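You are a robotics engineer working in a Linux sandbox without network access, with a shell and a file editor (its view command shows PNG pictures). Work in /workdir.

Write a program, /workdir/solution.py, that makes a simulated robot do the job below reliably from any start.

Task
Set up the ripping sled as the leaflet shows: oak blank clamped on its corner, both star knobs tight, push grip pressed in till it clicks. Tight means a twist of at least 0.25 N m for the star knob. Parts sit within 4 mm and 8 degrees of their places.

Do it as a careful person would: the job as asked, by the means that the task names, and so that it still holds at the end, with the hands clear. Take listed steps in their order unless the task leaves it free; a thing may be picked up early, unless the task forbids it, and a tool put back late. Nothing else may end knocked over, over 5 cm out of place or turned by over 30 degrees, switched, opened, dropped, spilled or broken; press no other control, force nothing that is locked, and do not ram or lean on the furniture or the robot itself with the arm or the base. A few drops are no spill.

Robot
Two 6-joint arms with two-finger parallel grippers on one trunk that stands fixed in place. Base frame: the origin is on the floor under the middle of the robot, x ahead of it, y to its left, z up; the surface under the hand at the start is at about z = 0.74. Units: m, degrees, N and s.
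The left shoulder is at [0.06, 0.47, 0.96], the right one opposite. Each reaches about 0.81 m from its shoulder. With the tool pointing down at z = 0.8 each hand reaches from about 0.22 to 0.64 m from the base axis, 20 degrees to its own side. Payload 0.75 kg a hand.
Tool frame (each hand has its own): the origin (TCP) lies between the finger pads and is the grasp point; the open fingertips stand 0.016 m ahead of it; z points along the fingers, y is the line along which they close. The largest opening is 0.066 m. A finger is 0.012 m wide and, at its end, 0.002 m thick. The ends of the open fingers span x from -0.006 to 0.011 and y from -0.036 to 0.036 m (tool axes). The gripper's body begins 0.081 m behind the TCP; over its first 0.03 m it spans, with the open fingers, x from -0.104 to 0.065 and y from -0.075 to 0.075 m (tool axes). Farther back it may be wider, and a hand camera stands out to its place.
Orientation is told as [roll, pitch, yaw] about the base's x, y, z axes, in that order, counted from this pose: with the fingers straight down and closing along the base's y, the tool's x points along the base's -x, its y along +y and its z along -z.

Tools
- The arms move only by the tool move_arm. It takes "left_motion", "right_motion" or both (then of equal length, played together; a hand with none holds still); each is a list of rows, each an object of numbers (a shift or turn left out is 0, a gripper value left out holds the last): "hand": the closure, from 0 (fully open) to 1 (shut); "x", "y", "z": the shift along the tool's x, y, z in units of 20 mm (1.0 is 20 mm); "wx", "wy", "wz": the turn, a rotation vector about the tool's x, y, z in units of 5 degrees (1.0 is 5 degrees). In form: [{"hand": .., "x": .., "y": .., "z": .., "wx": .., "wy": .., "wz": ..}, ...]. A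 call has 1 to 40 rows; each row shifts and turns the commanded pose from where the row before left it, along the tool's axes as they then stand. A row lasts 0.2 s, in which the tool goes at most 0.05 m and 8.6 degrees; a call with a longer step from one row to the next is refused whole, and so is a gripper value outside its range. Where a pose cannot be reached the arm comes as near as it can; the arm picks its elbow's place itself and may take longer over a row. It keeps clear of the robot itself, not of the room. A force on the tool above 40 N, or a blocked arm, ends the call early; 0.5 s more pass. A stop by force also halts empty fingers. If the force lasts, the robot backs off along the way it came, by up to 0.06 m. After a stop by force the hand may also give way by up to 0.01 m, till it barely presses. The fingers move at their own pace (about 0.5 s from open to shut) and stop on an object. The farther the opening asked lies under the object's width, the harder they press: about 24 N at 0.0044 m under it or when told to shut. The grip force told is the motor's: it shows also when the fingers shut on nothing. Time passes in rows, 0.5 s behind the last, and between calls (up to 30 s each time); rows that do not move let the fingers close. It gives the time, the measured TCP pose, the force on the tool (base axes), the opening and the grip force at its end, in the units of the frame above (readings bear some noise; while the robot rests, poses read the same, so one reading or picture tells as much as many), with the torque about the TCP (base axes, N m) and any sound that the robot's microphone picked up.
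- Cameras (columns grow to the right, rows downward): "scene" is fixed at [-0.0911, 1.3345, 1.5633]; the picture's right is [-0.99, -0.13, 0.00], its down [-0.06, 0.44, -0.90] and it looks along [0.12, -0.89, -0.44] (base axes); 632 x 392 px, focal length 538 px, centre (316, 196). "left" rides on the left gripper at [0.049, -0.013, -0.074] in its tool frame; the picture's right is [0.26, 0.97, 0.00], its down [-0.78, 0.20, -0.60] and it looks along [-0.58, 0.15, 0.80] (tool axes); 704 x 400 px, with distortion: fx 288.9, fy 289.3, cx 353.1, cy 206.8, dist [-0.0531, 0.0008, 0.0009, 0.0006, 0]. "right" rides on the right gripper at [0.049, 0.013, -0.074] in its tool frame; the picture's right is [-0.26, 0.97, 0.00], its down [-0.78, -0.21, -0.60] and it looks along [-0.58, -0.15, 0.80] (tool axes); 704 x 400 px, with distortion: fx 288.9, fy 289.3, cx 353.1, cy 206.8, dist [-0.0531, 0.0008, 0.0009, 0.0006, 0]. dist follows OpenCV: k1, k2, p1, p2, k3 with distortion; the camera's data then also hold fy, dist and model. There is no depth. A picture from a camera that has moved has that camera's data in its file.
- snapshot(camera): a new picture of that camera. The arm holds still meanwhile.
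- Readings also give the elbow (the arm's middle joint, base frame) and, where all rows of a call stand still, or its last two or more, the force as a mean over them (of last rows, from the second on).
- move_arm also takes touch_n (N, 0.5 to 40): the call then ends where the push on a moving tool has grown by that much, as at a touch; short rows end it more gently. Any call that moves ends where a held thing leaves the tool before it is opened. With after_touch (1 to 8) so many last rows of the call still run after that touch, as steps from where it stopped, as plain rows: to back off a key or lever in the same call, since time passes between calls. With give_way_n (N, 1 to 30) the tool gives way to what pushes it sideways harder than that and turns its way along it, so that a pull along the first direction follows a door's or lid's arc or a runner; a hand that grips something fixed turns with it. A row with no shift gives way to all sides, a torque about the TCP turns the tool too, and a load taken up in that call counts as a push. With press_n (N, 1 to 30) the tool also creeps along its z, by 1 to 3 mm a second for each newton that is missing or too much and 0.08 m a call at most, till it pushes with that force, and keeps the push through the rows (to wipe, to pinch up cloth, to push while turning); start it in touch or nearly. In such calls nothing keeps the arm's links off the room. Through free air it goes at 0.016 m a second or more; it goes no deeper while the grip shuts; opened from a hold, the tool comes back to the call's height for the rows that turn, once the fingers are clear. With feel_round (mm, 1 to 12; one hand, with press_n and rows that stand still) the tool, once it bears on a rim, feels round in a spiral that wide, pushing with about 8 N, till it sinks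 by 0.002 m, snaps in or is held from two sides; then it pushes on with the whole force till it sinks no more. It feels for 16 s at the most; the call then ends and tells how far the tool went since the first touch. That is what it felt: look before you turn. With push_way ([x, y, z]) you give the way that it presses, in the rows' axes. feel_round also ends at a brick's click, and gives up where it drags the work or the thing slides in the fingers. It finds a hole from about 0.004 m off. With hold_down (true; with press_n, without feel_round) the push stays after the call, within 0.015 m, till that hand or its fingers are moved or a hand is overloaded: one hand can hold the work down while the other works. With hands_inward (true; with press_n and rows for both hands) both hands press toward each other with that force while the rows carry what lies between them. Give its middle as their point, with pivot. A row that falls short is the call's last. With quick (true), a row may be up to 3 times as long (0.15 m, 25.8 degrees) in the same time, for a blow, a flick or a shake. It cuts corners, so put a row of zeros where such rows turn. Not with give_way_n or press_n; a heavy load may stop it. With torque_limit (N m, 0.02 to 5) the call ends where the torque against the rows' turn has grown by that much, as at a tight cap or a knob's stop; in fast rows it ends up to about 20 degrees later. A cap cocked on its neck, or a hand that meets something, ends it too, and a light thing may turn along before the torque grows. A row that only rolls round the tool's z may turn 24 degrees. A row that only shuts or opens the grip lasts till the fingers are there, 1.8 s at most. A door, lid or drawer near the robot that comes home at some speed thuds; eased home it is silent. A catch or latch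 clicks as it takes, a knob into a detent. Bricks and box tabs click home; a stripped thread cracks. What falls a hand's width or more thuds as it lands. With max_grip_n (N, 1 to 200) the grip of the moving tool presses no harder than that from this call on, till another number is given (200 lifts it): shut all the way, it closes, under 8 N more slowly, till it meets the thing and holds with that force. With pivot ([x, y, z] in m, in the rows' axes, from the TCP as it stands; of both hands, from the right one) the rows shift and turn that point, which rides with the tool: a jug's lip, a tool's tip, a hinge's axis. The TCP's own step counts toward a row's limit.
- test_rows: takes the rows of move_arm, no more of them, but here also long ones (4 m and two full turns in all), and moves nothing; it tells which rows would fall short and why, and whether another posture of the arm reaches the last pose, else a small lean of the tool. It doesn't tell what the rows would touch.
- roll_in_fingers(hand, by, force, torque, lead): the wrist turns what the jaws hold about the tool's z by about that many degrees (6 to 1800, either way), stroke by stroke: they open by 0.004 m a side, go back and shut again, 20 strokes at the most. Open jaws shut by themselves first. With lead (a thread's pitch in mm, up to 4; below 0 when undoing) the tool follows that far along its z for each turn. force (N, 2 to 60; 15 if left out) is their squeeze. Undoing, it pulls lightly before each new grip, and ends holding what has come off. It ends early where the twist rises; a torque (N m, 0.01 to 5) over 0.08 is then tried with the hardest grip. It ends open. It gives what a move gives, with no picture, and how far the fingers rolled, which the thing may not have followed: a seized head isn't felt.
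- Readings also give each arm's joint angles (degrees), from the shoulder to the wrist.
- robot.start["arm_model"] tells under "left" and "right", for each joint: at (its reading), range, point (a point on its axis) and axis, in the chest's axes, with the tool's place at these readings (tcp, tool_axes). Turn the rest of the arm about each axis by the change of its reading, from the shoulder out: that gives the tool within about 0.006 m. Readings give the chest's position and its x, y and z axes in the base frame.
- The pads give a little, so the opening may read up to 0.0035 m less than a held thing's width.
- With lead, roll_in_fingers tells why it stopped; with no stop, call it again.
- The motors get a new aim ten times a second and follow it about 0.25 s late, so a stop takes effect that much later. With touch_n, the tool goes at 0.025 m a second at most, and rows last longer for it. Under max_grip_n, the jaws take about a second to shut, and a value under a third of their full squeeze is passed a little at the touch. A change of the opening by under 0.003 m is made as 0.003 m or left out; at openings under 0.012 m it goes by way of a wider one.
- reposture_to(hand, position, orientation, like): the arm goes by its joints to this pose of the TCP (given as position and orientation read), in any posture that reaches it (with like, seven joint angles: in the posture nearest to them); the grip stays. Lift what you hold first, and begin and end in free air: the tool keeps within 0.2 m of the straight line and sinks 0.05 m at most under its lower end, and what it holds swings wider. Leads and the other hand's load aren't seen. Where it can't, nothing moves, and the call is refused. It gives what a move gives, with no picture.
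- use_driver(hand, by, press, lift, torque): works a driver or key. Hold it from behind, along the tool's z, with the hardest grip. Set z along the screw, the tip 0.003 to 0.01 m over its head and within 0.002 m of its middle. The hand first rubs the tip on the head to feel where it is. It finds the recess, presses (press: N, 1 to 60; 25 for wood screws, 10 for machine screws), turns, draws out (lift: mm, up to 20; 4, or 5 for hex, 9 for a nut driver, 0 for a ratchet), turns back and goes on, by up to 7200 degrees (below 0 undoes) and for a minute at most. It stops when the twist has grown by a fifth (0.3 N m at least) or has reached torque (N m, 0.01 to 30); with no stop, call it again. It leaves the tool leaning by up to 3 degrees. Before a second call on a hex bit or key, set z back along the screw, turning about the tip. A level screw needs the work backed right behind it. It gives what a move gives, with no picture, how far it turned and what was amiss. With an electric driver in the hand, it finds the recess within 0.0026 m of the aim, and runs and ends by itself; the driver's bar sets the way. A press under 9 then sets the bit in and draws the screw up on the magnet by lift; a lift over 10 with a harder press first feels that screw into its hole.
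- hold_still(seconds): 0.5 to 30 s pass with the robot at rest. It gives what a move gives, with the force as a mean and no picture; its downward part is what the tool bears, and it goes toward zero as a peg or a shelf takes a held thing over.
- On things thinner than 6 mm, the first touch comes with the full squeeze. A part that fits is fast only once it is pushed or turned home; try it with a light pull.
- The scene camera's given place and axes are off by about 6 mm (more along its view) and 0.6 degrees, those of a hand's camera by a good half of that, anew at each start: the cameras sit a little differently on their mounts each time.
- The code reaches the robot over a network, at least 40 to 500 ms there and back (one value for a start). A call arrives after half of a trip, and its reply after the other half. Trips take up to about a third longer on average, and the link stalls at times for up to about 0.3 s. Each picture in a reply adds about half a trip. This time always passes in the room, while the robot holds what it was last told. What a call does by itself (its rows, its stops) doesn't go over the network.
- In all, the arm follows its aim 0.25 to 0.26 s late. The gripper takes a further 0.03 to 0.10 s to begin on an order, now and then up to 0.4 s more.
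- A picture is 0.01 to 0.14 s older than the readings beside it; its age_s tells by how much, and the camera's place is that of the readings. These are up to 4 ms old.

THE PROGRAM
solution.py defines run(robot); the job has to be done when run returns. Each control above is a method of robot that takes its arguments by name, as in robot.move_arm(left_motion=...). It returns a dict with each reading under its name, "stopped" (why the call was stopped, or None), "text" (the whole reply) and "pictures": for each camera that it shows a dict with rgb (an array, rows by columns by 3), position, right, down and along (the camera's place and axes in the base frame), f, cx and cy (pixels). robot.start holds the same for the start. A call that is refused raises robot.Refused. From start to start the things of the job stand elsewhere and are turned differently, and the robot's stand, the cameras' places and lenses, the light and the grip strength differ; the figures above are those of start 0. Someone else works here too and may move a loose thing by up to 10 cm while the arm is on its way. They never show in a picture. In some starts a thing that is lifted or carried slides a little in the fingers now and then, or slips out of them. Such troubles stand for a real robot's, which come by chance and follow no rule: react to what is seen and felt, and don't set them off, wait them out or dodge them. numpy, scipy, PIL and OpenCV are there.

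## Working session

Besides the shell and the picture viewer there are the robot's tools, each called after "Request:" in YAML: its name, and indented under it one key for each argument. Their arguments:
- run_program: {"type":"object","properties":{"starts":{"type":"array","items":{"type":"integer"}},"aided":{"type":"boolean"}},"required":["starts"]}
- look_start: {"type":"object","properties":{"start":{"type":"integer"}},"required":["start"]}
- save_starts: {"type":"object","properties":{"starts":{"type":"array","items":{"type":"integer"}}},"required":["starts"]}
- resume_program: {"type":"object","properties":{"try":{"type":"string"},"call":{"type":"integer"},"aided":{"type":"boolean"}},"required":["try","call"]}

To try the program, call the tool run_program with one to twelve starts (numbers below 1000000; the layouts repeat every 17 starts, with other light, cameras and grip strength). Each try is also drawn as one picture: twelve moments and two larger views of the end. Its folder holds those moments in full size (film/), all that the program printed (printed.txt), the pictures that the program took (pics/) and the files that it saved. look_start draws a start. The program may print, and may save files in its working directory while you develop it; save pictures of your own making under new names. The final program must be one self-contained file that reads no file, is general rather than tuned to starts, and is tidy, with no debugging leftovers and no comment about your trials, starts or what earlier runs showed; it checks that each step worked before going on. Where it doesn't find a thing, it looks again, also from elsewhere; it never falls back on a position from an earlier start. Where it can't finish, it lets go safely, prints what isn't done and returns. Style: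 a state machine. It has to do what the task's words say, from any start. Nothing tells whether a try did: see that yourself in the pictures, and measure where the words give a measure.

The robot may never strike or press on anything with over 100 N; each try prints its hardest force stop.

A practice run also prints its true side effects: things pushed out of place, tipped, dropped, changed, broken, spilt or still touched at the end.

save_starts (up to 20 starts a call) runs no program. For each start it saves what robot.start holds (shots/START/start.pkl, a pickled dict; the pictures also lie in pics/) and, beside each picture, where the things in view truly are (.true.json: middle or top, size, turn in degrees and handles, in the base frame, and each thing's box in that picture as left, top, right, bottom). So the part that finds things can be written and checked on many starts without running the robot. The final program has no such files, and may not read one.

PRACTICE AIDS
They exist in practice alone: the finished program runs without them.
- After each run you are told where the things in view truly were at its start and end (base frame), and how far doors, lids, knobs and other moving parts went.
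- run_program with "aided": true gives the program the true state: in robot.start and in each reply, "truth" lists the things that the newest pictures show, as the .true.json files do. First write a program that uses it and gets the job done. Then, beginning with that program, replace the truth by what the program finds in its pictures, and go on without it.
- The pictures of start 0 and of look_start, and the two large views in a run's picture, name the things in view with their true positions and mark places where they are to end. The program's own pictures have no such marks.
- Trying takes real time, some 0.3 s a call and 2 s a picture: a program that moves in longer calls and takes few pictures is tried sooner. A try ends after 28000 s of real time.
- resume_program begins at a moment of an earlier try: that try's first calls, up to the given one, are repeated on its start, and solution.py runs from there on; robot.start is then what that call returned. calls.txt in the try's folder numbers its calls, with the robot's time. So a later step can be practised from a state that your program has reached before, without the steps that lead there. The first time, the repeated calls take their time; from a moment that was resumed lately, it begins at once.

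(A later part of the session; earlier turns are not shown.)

```bash
cd /workdir && cat src/k_hands.py src/h_find.py
```

```text
from j_rig import *


# ---------------------------------------------------------------- handling

TIGHT = 0.25


class Hands(Rig):
    """The motions that the job is made of."""

    def opening(self, hold, tool, most):
        """The widest opening, up to so much over the part's width, at which the hand can come and go."""
        poses = np.array([shift(*hold.way_out(tool) * way) @ tool for way in mm(0, 10, 22, 35)])
        widths = np.minimum(hold.width + np.arange(most, SLACK - MM, -4 * MM), OPEN)
        return max(widths, key=lambda width: min(self.space.gripper(poses, width).min(), 4 * MM))

    def approach(self, thing, hold, tool, sights=None):
        """Brings the open fingers to just short of a part, by a last look if there are earlier ones."""
        arm, around = hold.arm, self.chart([thing])
        whole, self.space = self.space, around
        width, out = self.opening(hold, tool, 24 * MM), hold.way_out(tool)
        above = max((apply(thing.pose, thing.kind.cloud) - apply(tool, PAD)) @ UP) if out[2] == 1 else 0.02
        self.space = whole
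        self.travel(arm, arm.joints(shift(*out * (above + 0.022)) @ tool)[0], width)
        arm.glide(shift(*out * 0.018) @ tool)
        self.space = around
        if sights:
            self.locate(thing, [self.look(arm)] + sights)
            tool = thing.pose @ hold.grasp
        arm.glide(shift(*out * MM) @ tool, 0.006)
        return tool

    def take(self, thing, hold, insist):
        """Takes a thing up; tells False, with nothing touched, if the hold doesn't suit the way it turns out to lie."""
        arm, planned = hold.arm, thing.pose @ hold.grasp
        self.use(arm)
        sights = self.view(arm, thing, planned[:3, :3])
        self.locate(thing, sights)
        tool = thing.pose @ hold.grasp
        before, now = strain(hold, self.chart([thing]), np.array([planned, tool]), Planner.LIFT)
        if now > before + 2 and not insist:
            return False
        tool = self.approach(thing, hold, tool, sights)
        arm.settle(tool, PAD, MM, 1.3 * MM)
        if thing.kind is WASHER and apply(thing.pose, WASHER.cloud)[:, 2].max() < self.table + 5 * MM:
            arm.bear(2, PAD)
        self.grasp(thing, hold)
        thing.place(self.in_fingers(thing, hold), arm)
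        hold.width = hold.least
        arm.glide(shift(z=Planner.LIFT) @ arm.pose())
        self.check_grip(thing, hold)
        return True

    def grasp(self, thing, hold):
        arm = hold.arm
        arm.grip(0)
        say("   grip", arm.width / MM, "of", hold.least / MM, "tool moved", gap(thing.pose @ hold.grasp, arm.pose()) / U6)  #dev
        if not hold.least - 4.5 * MM < arm.width < hold.width + 4 * MM:
            self.withdraw(hold)
            raise Trouble(f"the fingers missed the {thing.kind.name}")

    def in_fingers(self, thing, hold):
        """A thing's pose once the fingers have squared it up between them."""
        pad = hold.arm.pose() @ shift(*PAD)
        off = gap(pad, thing.pose @ hold.grasp @ shift(*PAD)) * [1, 0, 1, 0, 1, 0]
        return pad @ nudge(off) @ inv(hold.shut @ shift(*PAD))

    def check_grip(self, thing, hold):
        if hold.arm.width < max(hold.width - 12 * MM, 4 * MM):
            raise Lost(thing)

    def release(self, hold):
        hold.arm.sync()
        hold.arm.grip(self.opening(hold, hold.arm.pose(), 12 * MM))

    def withdraw(self, hold):
        """Opens the fingers and takes them off the part."""
        self.release(hold)
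        tool = hold.arm.pose()
        hold.arm.glide(shift(*hold.way_out(tool) * 0.035) @ tool, 0.01)
        self.remap()

    def hover(self, thing, hold, pose):
        """Brings a held part high over a pose, and looks how it sits in the fingers."""
        arm = hold.arm
        q, spare = arm.joints(np.array([shift(z=z) @ pose @ inv(thing.local) for z in mm(55, 40, 20)]))
        self.travel(arm, q[np.argmax(np.r_[spare[:-1] > 6 * MM, True])])
        self.check_grip(thing, hold)
        sight = self.look(arm)
        self.behold(thing, sight)
        return sight

    def lower(self, thing, goal, floor):
        """Lowers a held part, steering it gently, till it is so high over its goal or bears on something; gives its height."""
        arm, aim = thing.carrier, apply(goal, thing.kind.middle)
        while thing.middle[2] > aim[2] + floor:
            before, askew = thing.middle, rotvec(goal[:3, :3] @ thing.pose[:3, :3].T)
            aside = unit((aim - before)[:2]) * np.clip(norm((aim - before)[:2]) - 0.7 * MM, 0, 1.2 * MM)
            turn = frame(rot(unit(askew) * np.clip(norm(askew) - 0.7 * DEG, 0, DEG)))
            down = min(4 * MM, before[2] - aim[2] - floor + 2 * MM)
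            arm.follow([shift(*before + [*aside, -down]) @ turn @ shift(*-before) @ arm.pose()], 0.003)
            if thing.middle[2] > before[2] - MM:
                arm.bear(4, thing.local[:3, 3])
            say("      lower", (thing.middle - aim) / MM, gap(goal, thing.pose)[3:] / DEG, arm.slack() / DEG)  #dev
            if thing.middle[2] > before[2] - MM:
                break
        return thing.middle[2] - aim[2]

    def set_down(self, thing, hold, target):
        """Puts a held thing on the table."""
        arm = hold.arm
        arm.glide(shift(z=6 * MM) @ target @ inv(thing.local), 0.008)
        arm.settle(shift(z=4 * MM) @ target @ inv(thing.local), PAD, 2 * MM, 3 * MM, 3)
        height = self.lower(thing, target, -3 * MM)
        say("   set down", gap(target, thing.pose) / U6)  #dev
        if height > 5 * MM:
            self.bare[footprints([thing], self.table, 0.01)] = False
            raise Trouble("the spot on the table isn't free")
        thing.place(shift(*(thing.middle - apply(target, thing.kind.middle))[:2]) @ target)
        self.withdraw(hold)

    def enter(self, thing, hold, seat, seated, aside):
        """Lines a held part up over its seat, which is given in the sled's frame, and starts it in; gives that in the room."""
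        arm, goal, over = hold.arm, self.sled.pose @ seated, shift(*aside, seat.depth + 7 * MM)
        for _ in range(3):
            arm.glide(over @ goal @ inv(thing.local), 0.008)
            self.check_grip(thing, hold)
            goal = self.observe(thing, seated)
            if norm(gap(over @ goal, thing.pose) / [1, 1, 2, 12, 12, 12]) < 6 * MM:
                break
        mouth = shift(*aside, seat.depth) @ goal
        arm.settle(mouth @ inv(thing.local), thing.local[:3, 3], 0.4 * MM, 1.5 * MM, 9, 3 * MM)
        arm.drop(thing.pose[2, 3] - mouth[2, 3] + 1.5 * MM)
        say("   entered", (thing.pose - mouth)[:3, 3] / MM)  #dev
        return shift(*aside) @ goal

    def insert(self, thing, hold, seat, seated, aside):
        """Puts a held part into its seat; tells whether it went far enough in to be let go."""
        arm, enough = hold.arm, min(seat.depth - 3.5 * MM, 6 * MM)
        goal = self.enter(thing, hold, seat, seated, aside)
        if self.lower(thing, goal, seat.ease - MM) > enough and thing.kind not in (WASHER, BLANK):
            arm.feel(8, 3)
            self.gauge.loosen(3 * MM, DEG)
            say("   felt", (thing.middle - apply(goal, thing.kind.middle)) / MM)  #dev
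            self.lower(thing, shift(*(thing.pose - goal)[:2, 3]) @ goal, seat.ease - MM)
        self.check_grip(thing, hold)
        goal = self.observe(thing, seated)
        off = thing.middle - apply(goal, thing.kind.middle)
        say("   IN" if off[2] < enough else "   NOT IN", off / MM, gap(goal, thing.pose)[3:] / DEG)  #dev
        if thing.kind is BLANK and off[2] < enough:
            arm.settle(goal @ inv(thing.local), thing.local[:3, 3], 1.2 * MM, 2 * MM, 4)
        self.park(self.other(arm))
        return off[2] < enough

    def start_thread(self, thing, hold, seat, seated, aside):
        """Sets a held knob on its stud and turns it with a light push; tells whether the thread has caught it."""
        arm, point = hold.arm, apply(thing.local, mm(0, 0, 18))
        goal = self.enter(thing, hold, seat, seated, aside)
        self.lower(thing, goal, seat.depth)
        arm.bear(3, point)
        say("   bears", (thing.pose - goal)[:3, 3] / MM)  #dev
        seat.turned = self.orbit(arm, point, 60 * DEG, 0.01, 3)
        say("   threaded", (thing.pose - goal)[:3, 3] / MM)  #dev
        if arm.is_held(point):
            return True
        self.orbit(arm, point, -seat.turned - 8 * DEG, 0.01)
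        return False

    def push_home(self, thing, seat):
        """Presses on the top of a seated part with the shut fingertips till it clicks; tells whether it did."""
        self.remap(thing)
        top, pushes = apply(self.sled.pose @ seat.pose, [0, 0, thing.kind.cloud[:, 2].max()]), []
        tips = mm((-1.3, 0, 16), (8.4, 0, 16))
        for arm, yaw, tilt in itertools.product(self.arms, circle(12), np.arange(-48, 49, 6) * DEG):
            turn = rot_z(heading(top - arm.shoulder) + yaw) @ rot_y(tilt) @ DOWN
            point = tips[(tips @ turn[2]).argmin()] if tilt else tips.mean(0)
            hold = Hold(arm, thing.kind, inv(thing.pose) @ frame(turn, top - turn @ point), 0.0, 0)
            hold.cost = strain(hold, self.space, thing.pose @ hold.grasp, 0.04) + 2 * abs(math.sin(yaw))
            pushes.append((hold, point))
        hold, point = min(pushes, key=lambda push: push[0].cost)
        if hold.cost == np.inf:
            raise Trouble(f"no hand can press on the {thing.kind.name}")
        arm = hold.arm
        self.use(arm)
        self.locate(thing, self.view(arm, thing, (thing.pose @ hold.grasp)[:3, :3]))
        tool = thing.pose @ hold.grasp
        self.travel(arm, arm.joints(shift(z=0.025) @ tool)[0], 0.0)
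        arm.glide(shift(z=4 * MM) @ tool, 0.006)
        arm.settle(shift(z=3 * MM) @ tool, point, 0.8 * MM, 2 * MM)
        arm.glide(shift(z=-MM) @ tool, 0.003)
        self.link.heard = ""
        for force in (4, 8, 13, 18, 24, 30, 34):
            arm.bear(force, point)
            off = apply(arm.pose(), point) - apply(tool, point)
            say("   push", force, off / MM, np.array(arm.readings["wrist_force"]))  #dev
            if self.link.heard or norm(off[:2]) > 7 * MM:
                break
        clicked = bool(self.link.heard)
        arm.sync()
        arm.glide(shift(z=0.03) @ arm.pose())
        self.gauge.loosen(2 * MM, DEG)
        return clicked

    def orbit(self, arm, point, angle, pace, force=0, **options):
        """Turns the hand clockwise round the upright through a point of it; gives how far it went before any stop."""
        done = 0.0
        while abs(angle - done) > 3 * DEG:
            step = float(np.clip(angle - done, -65 * DEG, 65 * DEG))
            start, axis = arm.pose(), shift(*apply(arm.pose(), point))
            poses = [axis @ frame(rot_z(-a)) @ inv(axis) @ start for a in np.linspace(0, step, 8)[1:]]
            stopped = arm.follow(poses, pace, force, **options)
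            went = -rotvec(arm.pose()[:3, :3] @ start[:3, :3].T)[2]
            say("      orbit", went / DEG, (apply(arm.pose(), point) - axis[:3, 3]) / MM, arm.slack() / DEG, "twist", self.twist(arm, point), stopped and self.link.reply["stopped"][:90])  #dev
            done += went
            if stopped or abs(went) < abs(step) / 2 or self.twist(arm, point) > 1.3 * TIGHT:
                break
        return done

    def twist(self, arm, point):
        """The torque against a clockwise turn round the upright through a point of the tool."""
        lever = arm.pose()[:3, :3] @ point
        return float(arm.readings["ft_torque"][2] - np.cross(lever, arm.readings["wrist_force"])[2])

    def spot_knob(self, thing, sights, rise):
        """Sets the place of a knob on its stud by pictures, given how sure its height is; tells whether it is there."""
        pose = thing.pose
        starts = [pose @ frame(rot_z(a)) for a in np.arange(0, 60, 15) * DEG]
        match = best(lay_over(KNOB, start, resting(KNOB, start, 2, 10, rise, 0.5), sights, bodies(self.things, thing),
                              (6, 4, 2, 1.2, 0.8)) for start in starts)
        say("   knob", match.score, match.count, gap(pose, match.pose)[:3] / MM)  #dev
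        shown("knob", (KNOB, match.pose))  #dev
        if match.merit > 0.42:
            thing.place(frame(pose[:3, :3], match.pose[:3, 3]), self.gauge)
        return match.merit > 0.42

    def regrip(self, thing, hold, seated):
        """Takes a knob on its stud anew, which is given in the sled's frame; gives the knob's axis as a point of the tool."""
        arm, pose = hold.arm, self.sled.pose @ seated
        pose[:2, 3] = thing.pose[:2, 3]
        tool, axis = pose @ hold.grasp, shift(*pose[:3, 3])
        thing.place(pose, self.gauge)
        back = rotvec(tool[:3, :3] @ arm.pose()[:3, :3].T)[2] % (2 * math.pi)
        off = gap(axis @ frame(rot_z(back)) @ inv(axis) @ arm.pose(), tool)
        near = norm(off[:3]) < 6 * MM and norm(off[3:]) < 6 * DEG and back < 270 * DEG
        if near:
            arm.follow([axis @ frame(rot_z(a - back)) @ inv(axis) @ tool for a in np.linspace(0, back, 25)[1:]], 0.03)
        if not near or not self.spot_knob(thing, [self.look(arm)], 0.8):
            self.leave()
            self.use(arm)
            sights = self.view(arm, thing, tool[:3, :3])
            if self.fix(sights[0], 21) is None:
                self.regain(arm)
            thing.place(self.sled.pose @ seated, self.gauge)
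            if not (self.spot_knob(thing, sights, 0.8) or self.spot_knob(thing, self.tour(arm, thing.middle, CLOSE_VIEWS), 3)):
                raise Lost(thing)
            self.approach(thing, hold, thing.pose @ hold.grasp)
            self.spot_knob(thing, [self.look(arm)], 0.8)
        arm.settle(thing.pose @ hold.grasp, PAD, MM, 1.5 * MM, 4)
        self.grasp(thing, hold)
        return apply(inv(arm.pose()), apply(self.in_fingers(thing, hold), mm(0, 0, 18)))

    def tighten(self, arm, point):
        """Turns a knob on by small steps, bearing down so that the sled stays; gives how far, and the most twist held."""
        arm.bear(8, point)
        turned, twists, held = 0.0, [0.0], 0.0
        while len(twists) < 15 and held < 2 * TIGHT:
            turned += self.orbit(arm, point, 3.5 * DEG, 0.005, 8)
            twists.append(self.twist(arm, point))
            held = max(held, min(twists[-2:]))
        return turned, held

    def leave(self):
        """Lifts both hands clear of whatever they are close to."""
        self.remap()
        for arm in self.arms:
            if self.space.gripper(arm.pose(), arm.width) < 12 * MM:
                arm.glide(shift(z=0.035) @ arm.pose(), 0.01)
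from g_space import *


# ---------------------------------------------------------------- finding things

NO_MATCH = Match(np.eye(4), np.zeros((6, 6)), 0.0, 0)


def best(matches):
    return max(matches, key=lambda match: match.merit, default=NO_MATCH)


class Thing:
    """A thing on the table, in a hand, or in its seat on the sled."""

    def __init__(self, kind, pose, carrier=None):
        self.kind = kind
        self.place(pose, carrier)

    def place(self, pose, carrier=None, snug=False):
        """It is at this pose, and from now on rides with the carrier, if any; a snug one can't move on it."""
        self.carrier, self.local, self.snug = carrier, inv(carrier.pose()) @ pose if carrier else pose, snug

    @property
    def pose(self):
        return self.carrier.pose() @ self.local if self.carrier else self.local

    @property
    def middle(self):
        return apply(self.pose, self.kind.middle)


def bodies(things, but=None):
    return [(thing.kind.shape, thing.pose) for thing in things if thing is not but]


def likeness(view, tint):
    """How much each pixel has this tint; no tint at all stands for black."""
    colour = view.colour()
    off = np.linalg.norm(colour[..., :2] - np.float32(tint), axis=2) / (0.045 + 0.14 * norm(tint))
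    return np.exp(-0.5 * off ** 2) * (1 if any(tint) else np.clip(-colour[..., 2] / 0.25 - 0.4, 0, 1))


def from_above(sight, image, height):
    """The image laid on a level plane, cell by cell; zero where it doesn't reach."""
    x, y = Space.X[::4, ::4], Space.Y[::4, ::4]
    seen = apply(inv(sight.camera), np.stack([x, y, np.full(x.shape, height)], -1))
    covered = (seen[..., 2] > 0.55 * np.hypot(seen[..., 0], seen[..., 1])) & (np.linalg.norm(seen, axis=2) < 0.62)
    at = np.dstack([sight.view.pixels(seen), covered]).astype(np.float32)
    at = cv2.warpAffine(at, np.array([[4.0, 0, 0], [0, 4, 0]]), Space.X.shape[::-1])
    return cv2.remap(image, np.where(at[..., 2:] > 0.999, at[..., :2], np.float32(-9)), None, cv2.INTER_NEAREST)


def colour_seeds(kind, way, sights, floor, taken, count):
    """The places on the table where the pictures show the most of this kind's colour within its footprint."""
    middle, level = apply(way, kind.middle), floor + np.median(apply(way, kind.cloud)[:, 2])
    total = sum(from_above(sight, np.float32(np.dstack([likeness(sight.view, kind.tint) * sight.view.free,
                                                        sight.view.free])), level) for sight in sights)
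    plan = total[..., 0] / (total[..., 1] + 0.4 + len(sights) / 12) * ~taken
    footprint = (apply(way, kind.cloud) - middle)[:, :2]
    half = int(kind.radius / Space.CELL) + 6
    yaws, responses = np.arange(0, 180, 6 if kind.radius > 0.045 else 30) * DEG, []
    for yaw in yaws:
        inside = np.zeros((2 * half + 1,) * 2, np.float32)
        corners = np.rint((footprint @ rot_z(yaw)[:2, :2].T)[:, ::-1] / Space.CELL + half).astype(np.int32)
        cv2.fillConvexPoly(inside, cv2.convexHull(corners), 1)
        around = cv2.dilate(inside, np.ones((9, 9))) - inside
        responses.append(cv2.filter2D(plan, -1, inside / inside.sum() - 0.7 * around / around.sum()))
    best, seeds = np.max(responses, 0), []
    while len(seeds) < count and best.max() > 0.12:
        cell = np.unravel_index(best.argmax(), best.shape)
        spot = (Space.X[cell], Space.Y[cell], floor)
        seeds.append(frame(rot_z(yaws[np.argmax([response[cell] for response in responses])]), spot))
        best[np.hypot(Space.X - spot[0], Space.Y - spot[1]) < max(0.025, kind.radius / 2)] = 0
    return seeds


def nearest(sights, kind, spot, count):
    """The sights that show the most of a thing at this spot from nearest by."""
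    ring = spot + np.c_[polygon(0.7 * kind.radius), np.full(12, 0.01)]
    worth = []
    for sight in sights:
        seen = apply(inv(sight.camera), ring)
        worth.append((sight.view.shows(sight.view.pixels(seen)) & (seen[:, 2] > 0.03)).mean() / norm(seen.mean(0)))
    return [sights[k] for k in np.argsort(worth)[::-1][:count] if worth[k] > 1.1]


def resting(kind, pose, across, turn, rise, lean):
    """How far a resting thing may be from a pose, in its own axes; millimetres and degrees."""
    change = adjoint(inv(pose) @ shift(*apply(pose, kind.middle)))
    return change @ spread(across, across, rise, lean, lean, turn) @ change.T


def squared(kind, pose, table):
    """The nearest pose in which a thing rests squarely on the table, the rail or the sled; None if it is far from any."""
    way = kind.rests[kind.lying(pose)]
    ups = (way @ kind.alike)[:, 2, :3] @ pose[:3, :3].T
    up, middle = ups[ups[:, 2].argmax()], apply(pose, kind.middle)
    heights = table + apply(way, kind.middle)[2] + mm(0, 12, 21)
    height = heights[np.abs(heights - middle[2]).argmin()]
    if up[2] < math.cos(9 * DEG) or abs(height - middle[2]) > 4.5 * MM:
        return None
    return frame(rot(np.cross(up, UP)) @ pose[:3, :3], [*middle[:2], height]) @ shift(*-kind.middle)


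def lay_over(kind, pose, cov, sights, others, widths=(4, 2.5, 1.5, 1, 0.8)):
    return fit([(sight.view, sight.camera, others) for sight in sights], kind.shape, pose, cov, widths)


def search(kind, way, seed, reach, sights, others, keep=2):
    """Looks for a thing that lies this way within reach of the seed, and gives its best matches."""
    sights = nearest(sights, kind, seed[:3, 3], 6)
    if not sights:
        return []
    if kind.radius > 0.045:
        yaws = [a + half for a in range(-8, 9, 4) for half in (0, 180)[:3 - kind.turns]]
    else:
        upright = abs(way[2, 2]) > 0.99
        yaws = [0] if upright and kind.round else np.arange(0, 360 / (kind.turns if upright else 1), 12)
    steps = np.arange(-reach, reach + MM, 3 * MM)
    shifts = np.array([shift(x, y) for x in steps for y in steps])
    poses, scores = [], []
    for yaw in yaws:
        pose = seed @ frame(rot_z(yaw * DEG)) @ shift(*-apply(way, kind.middle)[:2]) @ way
        poses.append(shifts @ pose)
        scores.append(sum(scan(sight.view, kind.shape, inv(sight.camera) @ pose, inv(pose) @ poses[-1],
                               5 if norm(sight.camera[:3, 3] - seed[:3, 3]) > 0.22 else 9, 80) for sight in sights[:3]))
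    return [lay_over(kind, pose, resting(kind, pose, 4, 6, *((3, 7) if kind.leans else (1, 0.3))), sights, others)
            for pose in peaks(np.concatenate(scores), np.concatenate(poses), keep, 9 * MM)]


def roam(sight, shape, pose, cov, others, reach=42):
    """Looks for the sled within so many millimetres, and some degrees, of a pose."""
    steps, heights = np.linspace(-reach, reach, 15), (-20, 0, 20) if cov[2, 2] > (3 * MM) ** 2 else (0,)
    motions = np.array([frame(rot_z(a * DEG), mm(x, y, z))
                        for a in range(-12, 13, 3) for x in steps for y in steps for z in heights])
    scores = scan(sight.view, shape, inv(sight.camera) @ pose, motions, 13)
    return best(fit([(sight.view, sight.camera, others)], shape, pose, cov, (8, 5, 3, 2, 1.2, 0.8, 0.8), pose @ motion)
                for motion in peaks(scores, motions, 4, reach / 5 * MM))


def find_sled(sight, shape, table, cov):
    """The best match for the sled anywhere in a picture."""
    seeds = colour_seeds(SLED, SLED.rests[0], [sight], table, np.zeros(Space.X.shape, bool), 2)
    return best(roam(sight, shape, seed @ frame(rot_z(turn)) @ SLED.rests[0], cov, []) for seed in seeds for turn in circle(2))


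def tinted(kind, pose, sights):
    """How much of this kind's colour the pictures show at a pose."""
    inner = apply(pose, 0.6 * kind.cloud[::5] + 0.4 * kind.middle)
    values = []
    for sight in nearest(sights, kind, apply(pose, kind.middle), 4):
        row, col, shown = sight.view.cell(sight.view.pixels(apply(inv(sight.camera), inner)))
        values += list(likeness(sight.view, kind.tint)[row[shown], col[shown]])
    return np.mean(values) if values else 0.0


def footprints(things, table, margin=0.0):
    heights = np.zeros(Space.X.shape, np.float32)
    for shape, pose in bodies(things):
        Space.stamp(heights, shape, shift(z=-table) @ pose)
    return cv2.distanceTransform(np.uint8(heights < MM), cv2.DIST_L2, 3) * Space.CELL <= margin


def apart(kind, pose, thing):
    """Whether a thing of this kind at this pose is clear of another one's inside."""
    inner = apply(inv(thing.pose) @ pose, 0.5 * (kind.cloud[::4] + kind.middle))
    within = np.any([(inner @ planes[:, :3].T < planes[:, 3]).all(1) for planes, _ in thing.kind.shape.solids], 0)
    return within.mean() < 0.15 and (thing.kind is not kind or norm(apply(pose, kind.middle) - thing.middle) > 0.014)


def seeds_for(kind, ways, sights, table, known, count):
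    """Where to look for things of a kind that lie in one of these ways: each a way, a spot and the reach round it."""
    if kind.tint is None:
        return [(way, thing.pose @ shift(x, 0, 12 * MM - 1.4 * way[2, 3]), 24 * MM)
                for way in ways for thing in known if thing.kind is RAIL for x in mm(-24, 24)]
    taken = footprints(known, table)
    return [(way, seed, 12 * MM) for way in ways
            for seed in colour_seeds(kind, way, sights, table, taken, count + (3 if kind.radius > 0.045 else 11))]


def find(kind, seeds, sights, known, count, least=0.46):
    """Up to so many things of this kind near the seeds that are not among the known ones."""
    others, found = bodies(known), []
    matches = [match for way, seed, reach in seeds for match in search(kind, way, seed, reach, sights, others)]
    for match in sorted(matches, key=lambda match: -match.merit):
        if (len(found) < count and match.merit > least and all(apart(kind, match.pose, thing) for thing in known + found)
                and (kind.tint is None or tinted(kind, match.pose, sights) > (0.4 if any(kind.tint) else 0.15))):
            found.append(Thing(kind, match.pose))
            say("found", kind.name, match.merit, found[-1].middle / MM, "lying", kind.lying(match.pose))  #dev
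    return found


def silhouettes(sight, things):
    """The pixels that these things cover, with a margin."""
    covered = np.zeros(sight.view.free.shape, np.uint8)
    for thing in things:
        seen = apply(inv(sight.camera) @ thing.pose, thing.kind.cloud[::3])
        seen = seen[seen[:, 2] > 0.5 * np.hypot(seen[:, 0], seen[:, 1])]
        if len(seen):
            cv2.fillConvexPoly(covered, cv2.convexHull(np.rint(sight.view.pixels(seen)).astype(np.int32)), 1)
    return cv2.dilate(covered, np.ones((11, 11))) > 0


def carve(sights, table, things):
    """How high things that aren't known reach over each cell, and which cells were seen to be bare table."""
    votes = []
    for sight in sights:
        view = sight.view
        edged = cv2.GaussianBlur(cv2.dilate(view.edges()[0], cv2.getStructuringElement(cv2.MORPH_CROSS, (3, 3))), (0, 0), 1)
        marked = (np.linalg.norm(view.colour()[..., :2], axis=2) > 0.1) | (edged > 0.63)
        telling = (cv2.erode(view.free, np.ones((5, 5))) > 0) & ~silhouettes(sight, things)
        votes.append(np.uint8(np.dstack([marked & telling, ~marked & telling])))
    heights, standing, bare = np.zeros(Space.X.shape, np.float32), True, None
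    for height in np.r_[2:40:6, 40:260:15] * MM:
        marks, clears = np.moveaxis(sum(from_above(sight, vote, table + height) for sight, vote in zip(sights, votes)), 2, 0)
        standing = standing & (marks >= 2) & (marks >= 3.0 * clears)
        heights[standing] = height * 1.25 + MM
        bare = (clears >= 2) & (clears >= 3.0 * marks) if bare is None else bare
    return cv2.dilate(cv2.erode(heights, np.ones((2, 2))), np.ones((3, 3))), bare
```

```bash
cd /workdir && cat src/i_plan.py src/g_space.py
```

```text
from h_find import *


# ---------------------------------------------------------------- grasps and plans

SLACK = 8 * MM
PITCH = 1.25 * MM
GAZE = unit([-0.55, 0, 1])
CORNERS = np.vstack([skin(spans, 1000) for spans in GRIPPER_BOXES]) * MM


class Seat:
    """A part's place on the sled, the part in it, if any, and whether all is done there.

    depth: how far down the part goes into it; ease: the height at which the hand lets go; sweep: through how many
    of the part's equal turns the hand has to turn it after that.
    """

    def __init__(self, kind, x, y, z, depth, ease=2, sweep=0, roll=0):
        self.kind, self.depth, self.ease, self.sweep = kind, depth * MM, ease * MM, sweep
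        self.pose = frame(rot_y(roll * DEG), mm(x, y, z))
        self.thing, self.done, self.turned, self.stroke, self.tight = None, False, 0.0, None, False

    @property
    def height(self):
        """How far a knob still has to be screwed down."""
        return self.ease - PITCH * self.turned / (2 * math.pi)


class Hold:
    """A grasp of one arm: the tool's pose in the part's frame, the part's width there, and the cost so far."""

    def __init__(self, arm, kind, grasp, width, cost):
        self.arm, self.kind, self.grasp, self.width, self.cost = arm, kind, grasp, width, cost
        self.shut, self.least = grasp, width
        self.widest = np.abs(apply(inv(grasp), kind.cloud)[:, 1]).max() < width / 2 + 2 * MM or kind is BAR

    def way_out(self, tools):
        """The way that the open hand leaves the part: straight up where the part lets it, else along the fingers."""
        return np.where(self.widest & (np.abs(tools[..., 2:3, 1]) < 0.3), UP, -tools[..., :3, 2])


def span(points):
    """The least opening at which the fingers keep clear of points in the tool's frame; infinite if the palm doesn't."""
    x, y, z = points.T / MM
    x0, x1, flare = (np.interp(-z, -FINGER_SECTIONS[:, 0], column) for column in FINGER_SECTIONS[:, 1:4].T)
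    return 2 * MM * (np.abs(y) - flare)[(z < 16) & (x > x0) & (x < x1)].max(initial=0) if z.min() > -60 else np.inf


@functools.lru_cache(None)
def grasps(kind):
    """The grasps all round each of the kind's pinches, with their widths and demerits."""
    found, points = [], kind.shape.cloud(32)
    for point, axis, width, demerit in kind.pinches:
        across = {"x": rot_z(90 * DEG), "y": np.eye(3), "z": rot_x(90 * DEG)}[axis]
        for flip, angle in itertools.product(circle(2), circle(60)):
            R = across @ rot_y(angle) @ DOWN @ rot_z(flip)
            grasp = frame(R, mm(*point) - R @ PAD)
            cloud = apply(inv(grasp), points)
            if (0 < span(cloud) <= (width + 1.6) * MM
                    and all(np.abs(kind.alike @ grasp - other).max((1, 2)).min() > 5e-4 for other, _, _ in found)):
                found.append((grasp, width * MM, demerit))
    return found


def poise(hold, table, tools):
    """How awkward the tool's tilt is at these poses; infinite where it is too flat, or meets the table or the platform."""
    tips = np.vstack(on_fingers(FINGER_SKIN[FINGER_SKIN[:, 2] == 16], hold.width + SLACK))
    ahead, high = (tools[:, k, :3] @ CORNERS.T + tools[:, k, 3:] for k in (0, 2))
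    low = np.minimum((tools[:, 2, :3] @ tips.T).min(1) + tools[:, 2, 3], high.min(1) - BODY_MARGIN)
    fine = (tools[:, 2, 2] < -0.42) & (low > table + 0.8 * MM) & ((ahead > PLATFORM[0]) | (high > PLATFORM[1])).all(1)
    tilt = np.arccos(-tools[:, 2, 2].clip(-1, 1))
    return np.where(fine, (tilt / (32 * DEG)) ** 2 + np.maximum(0.8 + tools[:, 2, :3] @ GAZE, 0), np.inf)


def strain(hold, space, tools, rise, rough=False):
    """How awkward it is to take up or set down a part with the tool at these poses; infinite where it won't do.

    The part goes straight up or down by rise. A rough reckoning doesn't heed what stands on the table.
    """
    flat = tools.reshape(-1, 4, 4)
    cost, poised = np.full(len(flat), np.inf), poise(hold, space.table, flat)
    at = np.flatnonzero(poised < np.inf)
    if not len(at):
        return cost.reshape(tools.shape[:-2])
    ways = np.repeat(flat[at][None], 3, 0)
    ways[1, :, :3, 3] += 0.035 * hold.way_out(flat[at])
    ways[2, :, 2, 3] += rise
    q, spare = hold.arm.joints(ways)
    spare, room = spare.min(0), hold.arm.room(q).min(0)
    ok = (spare > 5 * MM) & (room > 10 * DEG) & (np.ptp(q, axis=0).max(-1) < 1)
    at, ways = at[ok], ways[:, ok]
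    cost[at] = poised[at] + 4 * np.maximum(1 - spare[ok] / 0.025, 0) ** 2 + 3 * np.maximum(1 - room[ok] / (28 * DEG), 0) ** 2
    if len(at) and not rough:
        steps = [ways[0] + share * (ways[k] - ways[0]) for k, share in ((0, 0), (1, 0.3), (1, 0.7), (2, 0.3), (2, 1))]
        clear = space.gripper(np.array(steps), hold.width + SLACK).min(0)
        cost[at] += np.where(clear > 0.7 * MM, 5 * np.maximum(1 - clear / (7 * MM), 0) ** 2, np.inf)
    return cost.reshape(tools.shape[:-2])


def throughout(costs, count):
    """For each entry along the last axis, the worst of it and the next so many, going round."""
    return np.max([np.roll(costs, -k, -1) for k in range(count + 1)], 0)


class Plan:
    """A part, its hold, the pose at which to let go of it, the seat there if any, and the cost of the whole way."""

    def __init__(self, thing=None, hold=None, target=None, seat=None, cost=np.inf):
        self.thing, self.hold, self.target, self.seat, self.cost = thing, hold, target, seat, cost


def cheapest(plans):
    return min(plans, key=lambda plan: plan.cost, default=Plan())


class Planner:
    """Plans a part's way to a seat: at once if one hand can do it, else by a stop on the way."""

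    LIFT = 0.045

    def __init__(self, arms, space, sled, thing):
        self.arms, self.space, self.sled, self.thing, self.kind = arms, space, sled, thing, thing.kind

    def reach(self, hold, poses, seat=None, rough=False):
        """For each pose of the part: the hold's cost with the strain there, and the best of the equal turns."""
        turns = self.kind.as_good[::-1]
        costs = strain(hold, self.space, poses[:, None] @ turns @ hold.shut,
                       seat.depth - seat.ease + 0.02 if seat else self.LIFT, rough)
        costs = throughout(costs, seat.sweep if seat else 0)
        return hold.cost + costs.min(1), turns[costs.argmin(1)]

    def over(self, seat):
        return shift(z=seat.ease) @ self.sled @ seat.pose

    def holds(self, seat=None, shunned=()):
        """All ways to take the part where it is, or to hold it in a seat; those like one that failed cost more."""
        pose, found = self.over(seat) if seat else self.thing.pose, []
        for arm in self.arms:
            for grasp, width, demerit in grasps(self.kind):
                (cost,), (turn,) = self.reach(Hold(arm, self.kind, grasp, width, demerit), pose[None], seat)
                if cost < np.inf:
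                    found.append(Hold(arm, self.kind, turn @ grasp, width, cost))
        if not found and not seat:
            found = self.skewed()
        for hold, failed in itertools.product(found, shunned):
            hold.cost += 2.0 * (norm(gap(pose @ hold.grasp, failed) / [1, 1, 1, 30, 30, 30]) < 0.012)
        return sorted(found, key=lambda hold: hold.cost)

    def skewed(self):
        """Ways to take a part that is hard to reach: short of its middle, or askew so that the fingers turn it as they shut."""
        pose, options = self.thing.pose, []
        swept = np.vstack([apply(shift(z=-z) @ pose, self.kind.cloud[::2]) for z in mm(0, 6, 12, 24)])
        yaws, leans, backs, rises = np.array(list(itertools.product(
            np.radians(range(-48, 49, 8)), np.radians([-9, 0, 9]), mm(0, 5, 10, 14), mm(0, 3.5)))).T
        turns = np.array([frame(rot_z(yaw) @ rot_x(lean)) for yaw, lean in zip(yaws, leans)])
        for grasp, width, demerit in grasps(self.kind):
            tools, costs = pose @ self.kind.alike @ grasp, demerit + 6 * abs(yaws) + 12 * abs(leans) + 400 * (backs + rises)
            for tool in tools[(tools[:, 2, 2] < -0.5) & (np.abs(tools[:, 2, 1]) < 0.13)]:
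                pad = frame(rot_z(heading(tool[:3, 1]) - 90 * DEG), apply(tool, PAD))
                shut = np.repeat(tool[None], len(backs), 0)
                shut[:, :3, 3] -= backs[:, None] * tool[:3, 2] * [1, 1, 0] - rises[:, None] * UP
                askew = pad @ turns @ inv(pad) @ shut
                for arm in self.arms:
                    rough = costs + strain(Hold(arm, self.kind, grasp, width, 0), self.space, askew, self.LIFT, True)
                    options += [(rough[k], costs[k], arm, askew[k], shut[k], width) for k in np.flatnonzero(rough < np.inf)]
        found = []
        for _, cost, arm, askew, shut, width in sorted(options, key=lambda option: option[0])[:3000]:
            wide = max(span(apply(inv(askew), swept)), width) if len(found) < 24 else np.inf
            if wide < OPEN - SLACK and span(apply(shift(z=2 * MM) @ inv(shut) @ pose, self.kind.cloud)) > 0.8 * width:
                hold = Hold(arm, self.kind, inv(pose) @ askew, wide, cost)
                hold.widest, hold.shut, hold.least = True, inv(pose) @ shut, width
                hold.cost += strain(hold, self.space, askew, self.LIFT)
                found += [hold] if hold.cost < np.inf else []
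        return found

    def direct(self, holds, seat):
        best = Plan()
        for hold in holds:
            if hold.cost < best.cost:
                (cost,), (turn,) = self.reach(hold, self.over(seat)[None], seat)
                if cost < best.cost:
                    best = Plan(self.thing, hold, self.sled @ seat.pose @ turn, seat, cost)
        return best

    def stops(self, way):
        """The poses in which the part could be set down this way on free spots of the table, and their demerits."""
        cells = tuple(np.argwhere(self.space.open[::10, ::10] > 0.016).T * 10)
        spots = np.array([shift(x, y, self.space.table) for x, y in zip(Space.X[cells], Space.Y[cells])]).reshape(-1, 1, 4, 4)
        upright = abs(way[2, 2]) > 0.99
        yaws = [0] if upright and len(self.kind.as_good) >= 24 else circle(24)[:24 // (self.kind.turns if upright else 1)]
        turned = np.array([frame(rot_z(yaw)) @ shift(*-apply(way, self.kind.middle)[:2]) @ way for yaw in yaws])
        poses = (spots @ turned).reshape(-1, 4, 4)
        room = self.space.room(poses, self.kind.cloud[::9])
        return poses[room > 10 * MM], 3 * np.maximum(1 - room[room > 10 * MM] / 0.035, 0)

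    def fittest(self, holds, way):
        """The holds that best suit the part when it lies this way."""
        poses = shift(x=0.5, z=self.space.table) @ way @ self.kind.as_good
        costs = np.array([hold.cost + poise(hold, self.space.table, poses @ hold.shut).min() for hold in holds])
        return [holds[k] for k in np.argsort(costs)[:24] if costs[k] < np.inf]

    def detour(self, poses, number):
        """A guess at what is left to do from poses of this rest that no hand can take the part to its seat from."""
        return 25 + 20 * number + 40 * np.max([np.linalg.norm(poses[..., :3, 3] - arm.shoulder, axis=-1) for arm in self.arms], 0)

    def by_stop(self, holds, ends, number):
        """The best way by a stop in one of the part's rests; failing that, a stop that eases the way."""
        way, pose = self.kind.rests[number], self.thing.pose
        holds, ends, (poses, demerits) = self.fittest(holds, way), self.fittest(ends, way), self.stops(way)
        if not holds or not len(poses):
            return Plan()
        demerits += 2 + 2 * number + (4 if self.kind in (POST, WASHER) else 0)
        detour = self.detour(poses, number)
        if self.thing.carrier not in self.arms:
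            detour[detour > self.detour(pose, self.kind.lying(pose)) - 2] = np.inf

        def costs(chosen, rough):
            down = [self.reach(hold, poses[chosen], rough=rough) for hold in holds]
            onward = [self.reach(hold, poses[chosen], rough=rough)[0] for hold in ends]
            return np.array([cost for cost, _ in down]) + np.min(onward + [detour[chosen]], 0) + demerits[chosen], down

        order, best = np.argsort(costs(np.arange(len(poses)), True)[0].min(0)), Plan()
        for chosen in (order[:30], order[30:200:5], order[200:2000:50]):
            if len(chosen) and best.cost > 15:
                total, down = costs(chosen, False)
                h, k = np.unravel_index(total.argmin(), total.shape)
                best = cheapest([best, Plan(self.thing, holds[h], poses[chosen[k]] @ down[h][1][k], None, total[h, k])])
        return best

    def indirect(self, holds, seat):
        """The best way by a stop on the table."""
        ends, best = self.holds(seat), Plan()
        for number in range(1 if self.kind is WASHER else len(self.kind.rests[:3])):
            if best.cost > 4 + 2 * number:
                best = cheapest([best, self.by_stop(holds, ends, number)])
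        return best

    def way(self, holds, seat):
        plan = self.direct(holds, seat)
        return plan if plan.cost < 7 else cheapest([plan, self.indirect(holds, seat)])

    def stroke(self, seat):
        """The hold with which to start the best clockwise stroke round a knob in its seat, and the stroke's angle."""
        pose, turns = self.sled @ seat.pose, np.array([frame(rot_z(-a)) for a in circle(36)])
        strokes = []
        for arm in self.arms:
            for grasp, width, _ in grasps(self.kind):
                costs = strain(Hold(arm, self.kind, grasp, width, 0), self.space, pose @ turns @ grasp, 0.02)
                for count in (4, 6, 9, 12, 15, 18, 24):
                    worst = throughout(costs, count) + 40 / count
                    strokes.append((Hold(arm, self.kind, turns[worst.argmin()] @ grasp, width, worst.min()), count * 10 * DEG))
        return min(strokes, key=lambda stroke: stroke[0].cost)


class Foreman:
    """Settles which part is moved next, and where to."""

    def __init__(self, rig, steps):
        self.rig, self.steps = rig, steps
        self.shunned, self.prospects = [], {}

    def loose(self, kind):
        seated = [seat.thing for step in self.steps for seat in step]
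        return [thing for thing in self.rig.things if thing.kind is kind and thing not in seated]

    def planner(self, thing, gone=(), ghosts=()):
        """A planner for a thing, as if some things were gone and some seats were filled."""
        sled = self.rig.sled.pose
        space = self.rig.chart([thing, *gone], [(seat.kind.shape, sled @ seat.pose) for seat in ghosts])
        return Planner(self.rig.arms, space, sled, thing)

    def before(self, step):
        return [seat for earlier in self.steps[:self.steps.index(step)] for seat in earlier if not seat.thing]

    def rescue(self):
        """A plan to move a later part now, or what is in its way, if the parts before it would put it out of reach."""
        for step in self.steps:
            ghosts = self.before(step)
            for thing in self.loose(step[0].kind) if ghosts else ():
                fresh = thing not in self.prospects
                if fresh:
                    gone = [other for seat in ghosts for other in self.loose(seat.kind)]
                    holds = self.planner(thing, gone, ghosts + step[:2 * len(step) - 2]).holds()
                    self.prospects[thing] = holds[0].cost if holds else np.inf
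                prospect, plan = self.prospects[thing], Plan()
                holds = self.planner(thing).holds(shunned=self.shunned) if prospect > 8 else []
                if holds and holds[0].cost < prospect - 3:
                    planner = self.planner(thing, ghosts=ghosts)
                    plan = cheapest(planner.indirect(holds, seat) for seat in step)
                elif fresh and prospect == np.inf:
                    plan = self.unblock([thing]) or plan
                if plan.cost < 20 + prospect:
                    say("rescue", thing.kind.name, float(prospect), float(plan.cost))  #dev
                    del self.prospects[thing]
                    self.prospects.pop(plan.thing, None)
                    return plan
        return None

    def deliver(self, seats):
        """The plan that best gets a loose part on its way to one of these seats, with an eye to its twin."""
        plans = {}
        for thing in self.loose(seats[0].kind):
            planner = self.planner(thing)
            holds = planner.holds(shunned=self.shunned)
            plans.update({(thing, seat): (planner, holds, planner.direct(holds, seat)) for seat in seats})

        def cost(pair):
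            rest = sum(min(plans[other][2].cost, 12) for other in plans if not set(other) & set(pair))
            far = norm(pair[0].middle - apply(self.rig.sled.pose, pair[1].pose[:3, 3]))
            return min(plans[pair][2].cost, 12) + 0.99 * rest + 0.01 * far

        for thing, seat in sorted(plans, key=cost):
            planner, holds, _ = plans[thing, seat]
            plan = planner.way(holds, seat)
            if plan.hold:
                return plan
        return None

    def unblock(self, things):
        """A plan to move another part that keeps the hands from one of these."""
        for thing in things:
            neighbours = [(other, step) for step in self.steps for other in self.loose(step[0].kind) if other is not thing]
            for other, step in sorted(neighbours, key=lambda pair: norm(pair[0].middle - thing.middle))[:5]:
                holds = self.planner(thing, [other]).holds()
                if holds:
                    hand = [(box_shape(200, 200, 3), shift(*(thing.pose @ holds[0].grasp)[:2, 3], self.rig.table))]
                    planner = Planner(self.rig.arms, self.rig.chart([other], hand), self.rig.sled.pose, other)
                    plan = planner.indirect(self.planner(other).holds(shunned=self.shunned), step[0])
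                    if plan.hold:
                        return plan
        return None
from f_arm import *


# ---------------------------------------------------------------- free space

GRIPPER_BOXES = [((-25, 25), (-75, 75), (-108, -81)), ((25, 66), (-30, 30), (-100, -68)),
                 ((-106, -25), (-24, 24), (-150, -98)), ((-30, 30), (-32, 32), (-215, -108))]
# A finger's sections: z, then its span in x and its span out from the pad.
FINGER_SECTIONS = np.array([(16, -1.3, 8.4, 0, 2.3), (-34, -19.5, 19, 5, 24), (-50, -25, 28, 6.5, 28), (-81, -25, 22, 8, 32)])


def skin(spans, spacing):
    """Points on the faces of a box."""
    axes = [np.linspace(a, b, max(2, round((b - a) / spacing) + 1)) for a, b in spans]
    grid = np.stack(np.meshgrid(*axes), -1).reshape(-1, 3)
    return grid[np.isclose(grid[:, :, None], np.array(spans)[None]).any((1, 2))]


def finger_skin():
    """Points all over a finger, in millimetres; toward its root they keep a margin round it."""
    rings = []
    for z in np.r_[16, 12, 8:-76:-6]:
        x0, x1, y0, y1 = (np.interp(-z, -FINGER_SECTIONS[:, 0], column) for column in FINGER_SECTIONS[:, 1:].T)
        margin = np.interp(-z, (-12, 30), (0, 2.5))
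        ring = skin(((x0 - margin, x1 + margin), (y0, y1 + margin), (z - 100, z + 100)), 5.5)
        rings.append(ring[ring[:, 2] == np.unique(ring[:, 2])[1]] * [1, 1, 0] + [0, 0, z])
    return np.vstack(rings)


def gripper_shape():
    """The gripper and its nearly shut fingers, with room to spare."""
    shape = Shape(20 * MM)
    for x, y, z in np.array(GRIPPER_BOXES + [((-25, 28), (-40, 40), (-81, -20)), ((-5, 10), (-18, 18), (-20, 6))]) * MM:
        outline = rectangle(np.ptp(x) + 0.02, np.ptp(y) + 0.02, x.mean(), y.mean())
        shape.cage(outline, z[0] - 0.01, z[1] + 0.01)
        shape.solid(prism_planes(outline, z[0] - 0.01, z[1] + 0.01))
    return shape


GRIPPER = gripper_shape()
BODY_SKIN = np.vstack([skin(spans, 13) for spans in GRIPPER_BOXES]) * MM
BODY_MARGIN = 5 * MM
FINGER_SKIN = finger_skin()
# The front edge of the platform that the arms stand on, with room to spare: its x and z.
PLATFORM = (0.178, 0.85)


def solid_tops(planes, x, y):
    """How high a convex solid reaches over these spots; minus infinity beside it."""
    room = planes[:, 3] - x[..., None] * planes[:, 0] - y[..., None] * planes[:, 1]
    slope = np.where(np.abs(planes[:, 2]) < 1e-6, 1e-6, planes[:, 2])
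    top = np.where(slope > 0, room / slope, np.inf).min(-1)
    bottom = np.where(slope < 0, room / slope, -np.inf).max(-1)
    return np.where(top > bottom, top, -np.inf)


class Space:
    """How far any point is from the table and from what stands on it."""

    CELL = 2.5 * MM
    LAYER = 3 * MM
    CORNER = np.array([0.0, -0.8])
    X, Y = np.meshgrid(np.arange(400) * CELL + CORNER[0], np.arange(640) * CELL + CORNER[1], indexing="ij")
    FAR = 0.04

    def __init__(self, table, clutter, bare, bodies):
        self.table = table
        self.heights = np.maximum(clutter, np.float32((self.X < PLATFORM[0]) * (PLATFORM[1] - table)))
        for shape, pose in bodies:
            self.stamp(self.heights, shape, shift(z=-table) @ pose)
        self.open = cv2.distanceTransform(np.uint8(bare & (self.heights < MM)), cv2.DIST_L2, 3) * self.CELL
        self.levels = np.r_[np.arange(40) * self.LAYER, 0.12 + np.arange(16) * 4 * self.LAYER]
        self.distance = np.empty((len(self.levels),) + self.X.shape, np.float16)
        below = np.zeros(self.X.shape, np.float32)
        for k, level in enumerate(self.levels):
            beside = cv2.distanceTransform((self.heights < level).astype(np.uint8), cv2.DIST_L2, 3) * self.CELL
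            rise = level - self.levels[max(k - 1, 0)]
            below = np.minimum(np.minimum(np.maximum(beside - self.CELL / 2, 0), below + rise), self.FAR)
            self.distance[k] = below

    @classmethod
    def cells(cls, points):
        index = np.rint((points[..., :2] - cls.CORNER) / cls.CELL).astype(np.intp)
        return np.clip(index[..., 0], 0, cls.X.shape[0] - 1), np.clip(index[..., 1], 0, cls.X.shape[1] - 1)

    @classmethod
    def stamp(cls, heights, shape, pose):
        rows, cols = cls.cells(apply(pose, shape.cloud()))
        area = np.s_[max(rows.min() - 8, 0):rows.max() + 9, max(cols.min() - 8, 0):cols.max() + 9]
        for planes, _ in shape.solids:
            placed = moved_planes(planes, pose)
            placed[:, 3] += 0.6 * MM * (1 - np.abs(placed[:, 2]))
            heights[area] = np.maximum(heights[area], solid_tops(placed, cls.X[area], cls.Y[area]))

    def clear(self, poses, points):
        """For each pose, the least distance of these points of it from anything; below zero within something."""
        where = np.float32(points) @ np.float32(poses[..., :3, :3]).swapaxes(-1, -2) + np.float32(poses[..., None, :3, 3])
        rows, cols = self.cells(where)
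        z = where[..., 2] - self.table
        layer = np.clip(np.searchsorted(self.levels, z) - 1, 0, len(self.levels) - 1)
        over = z - self.heights[rows, cols]
        return np.minimum(self.distance[layer, rows, cols] + self.LAYER / 2, over).min(-1)

    def room(self, poses, points):
        """For each pose, how much bare table there is all round under these points of it."""
        return self.open[self.cells(points @ poses[:, :3, :3].swapaxes(1, 2) + poses[:, None, :3, 3])].min(1)

    def gripper(self, poses, width):
        """The fingers' clearance, or what the body's counts for, whose place is less sure."""
        fingers = self.clear(poses, np.vstack(on_fingers(FINGER_SKIN, width)))
        return np.minimum(fingers, 0.6 * (self.clear(poses, BODY_SKIN) - BODY_MARGIN))
```

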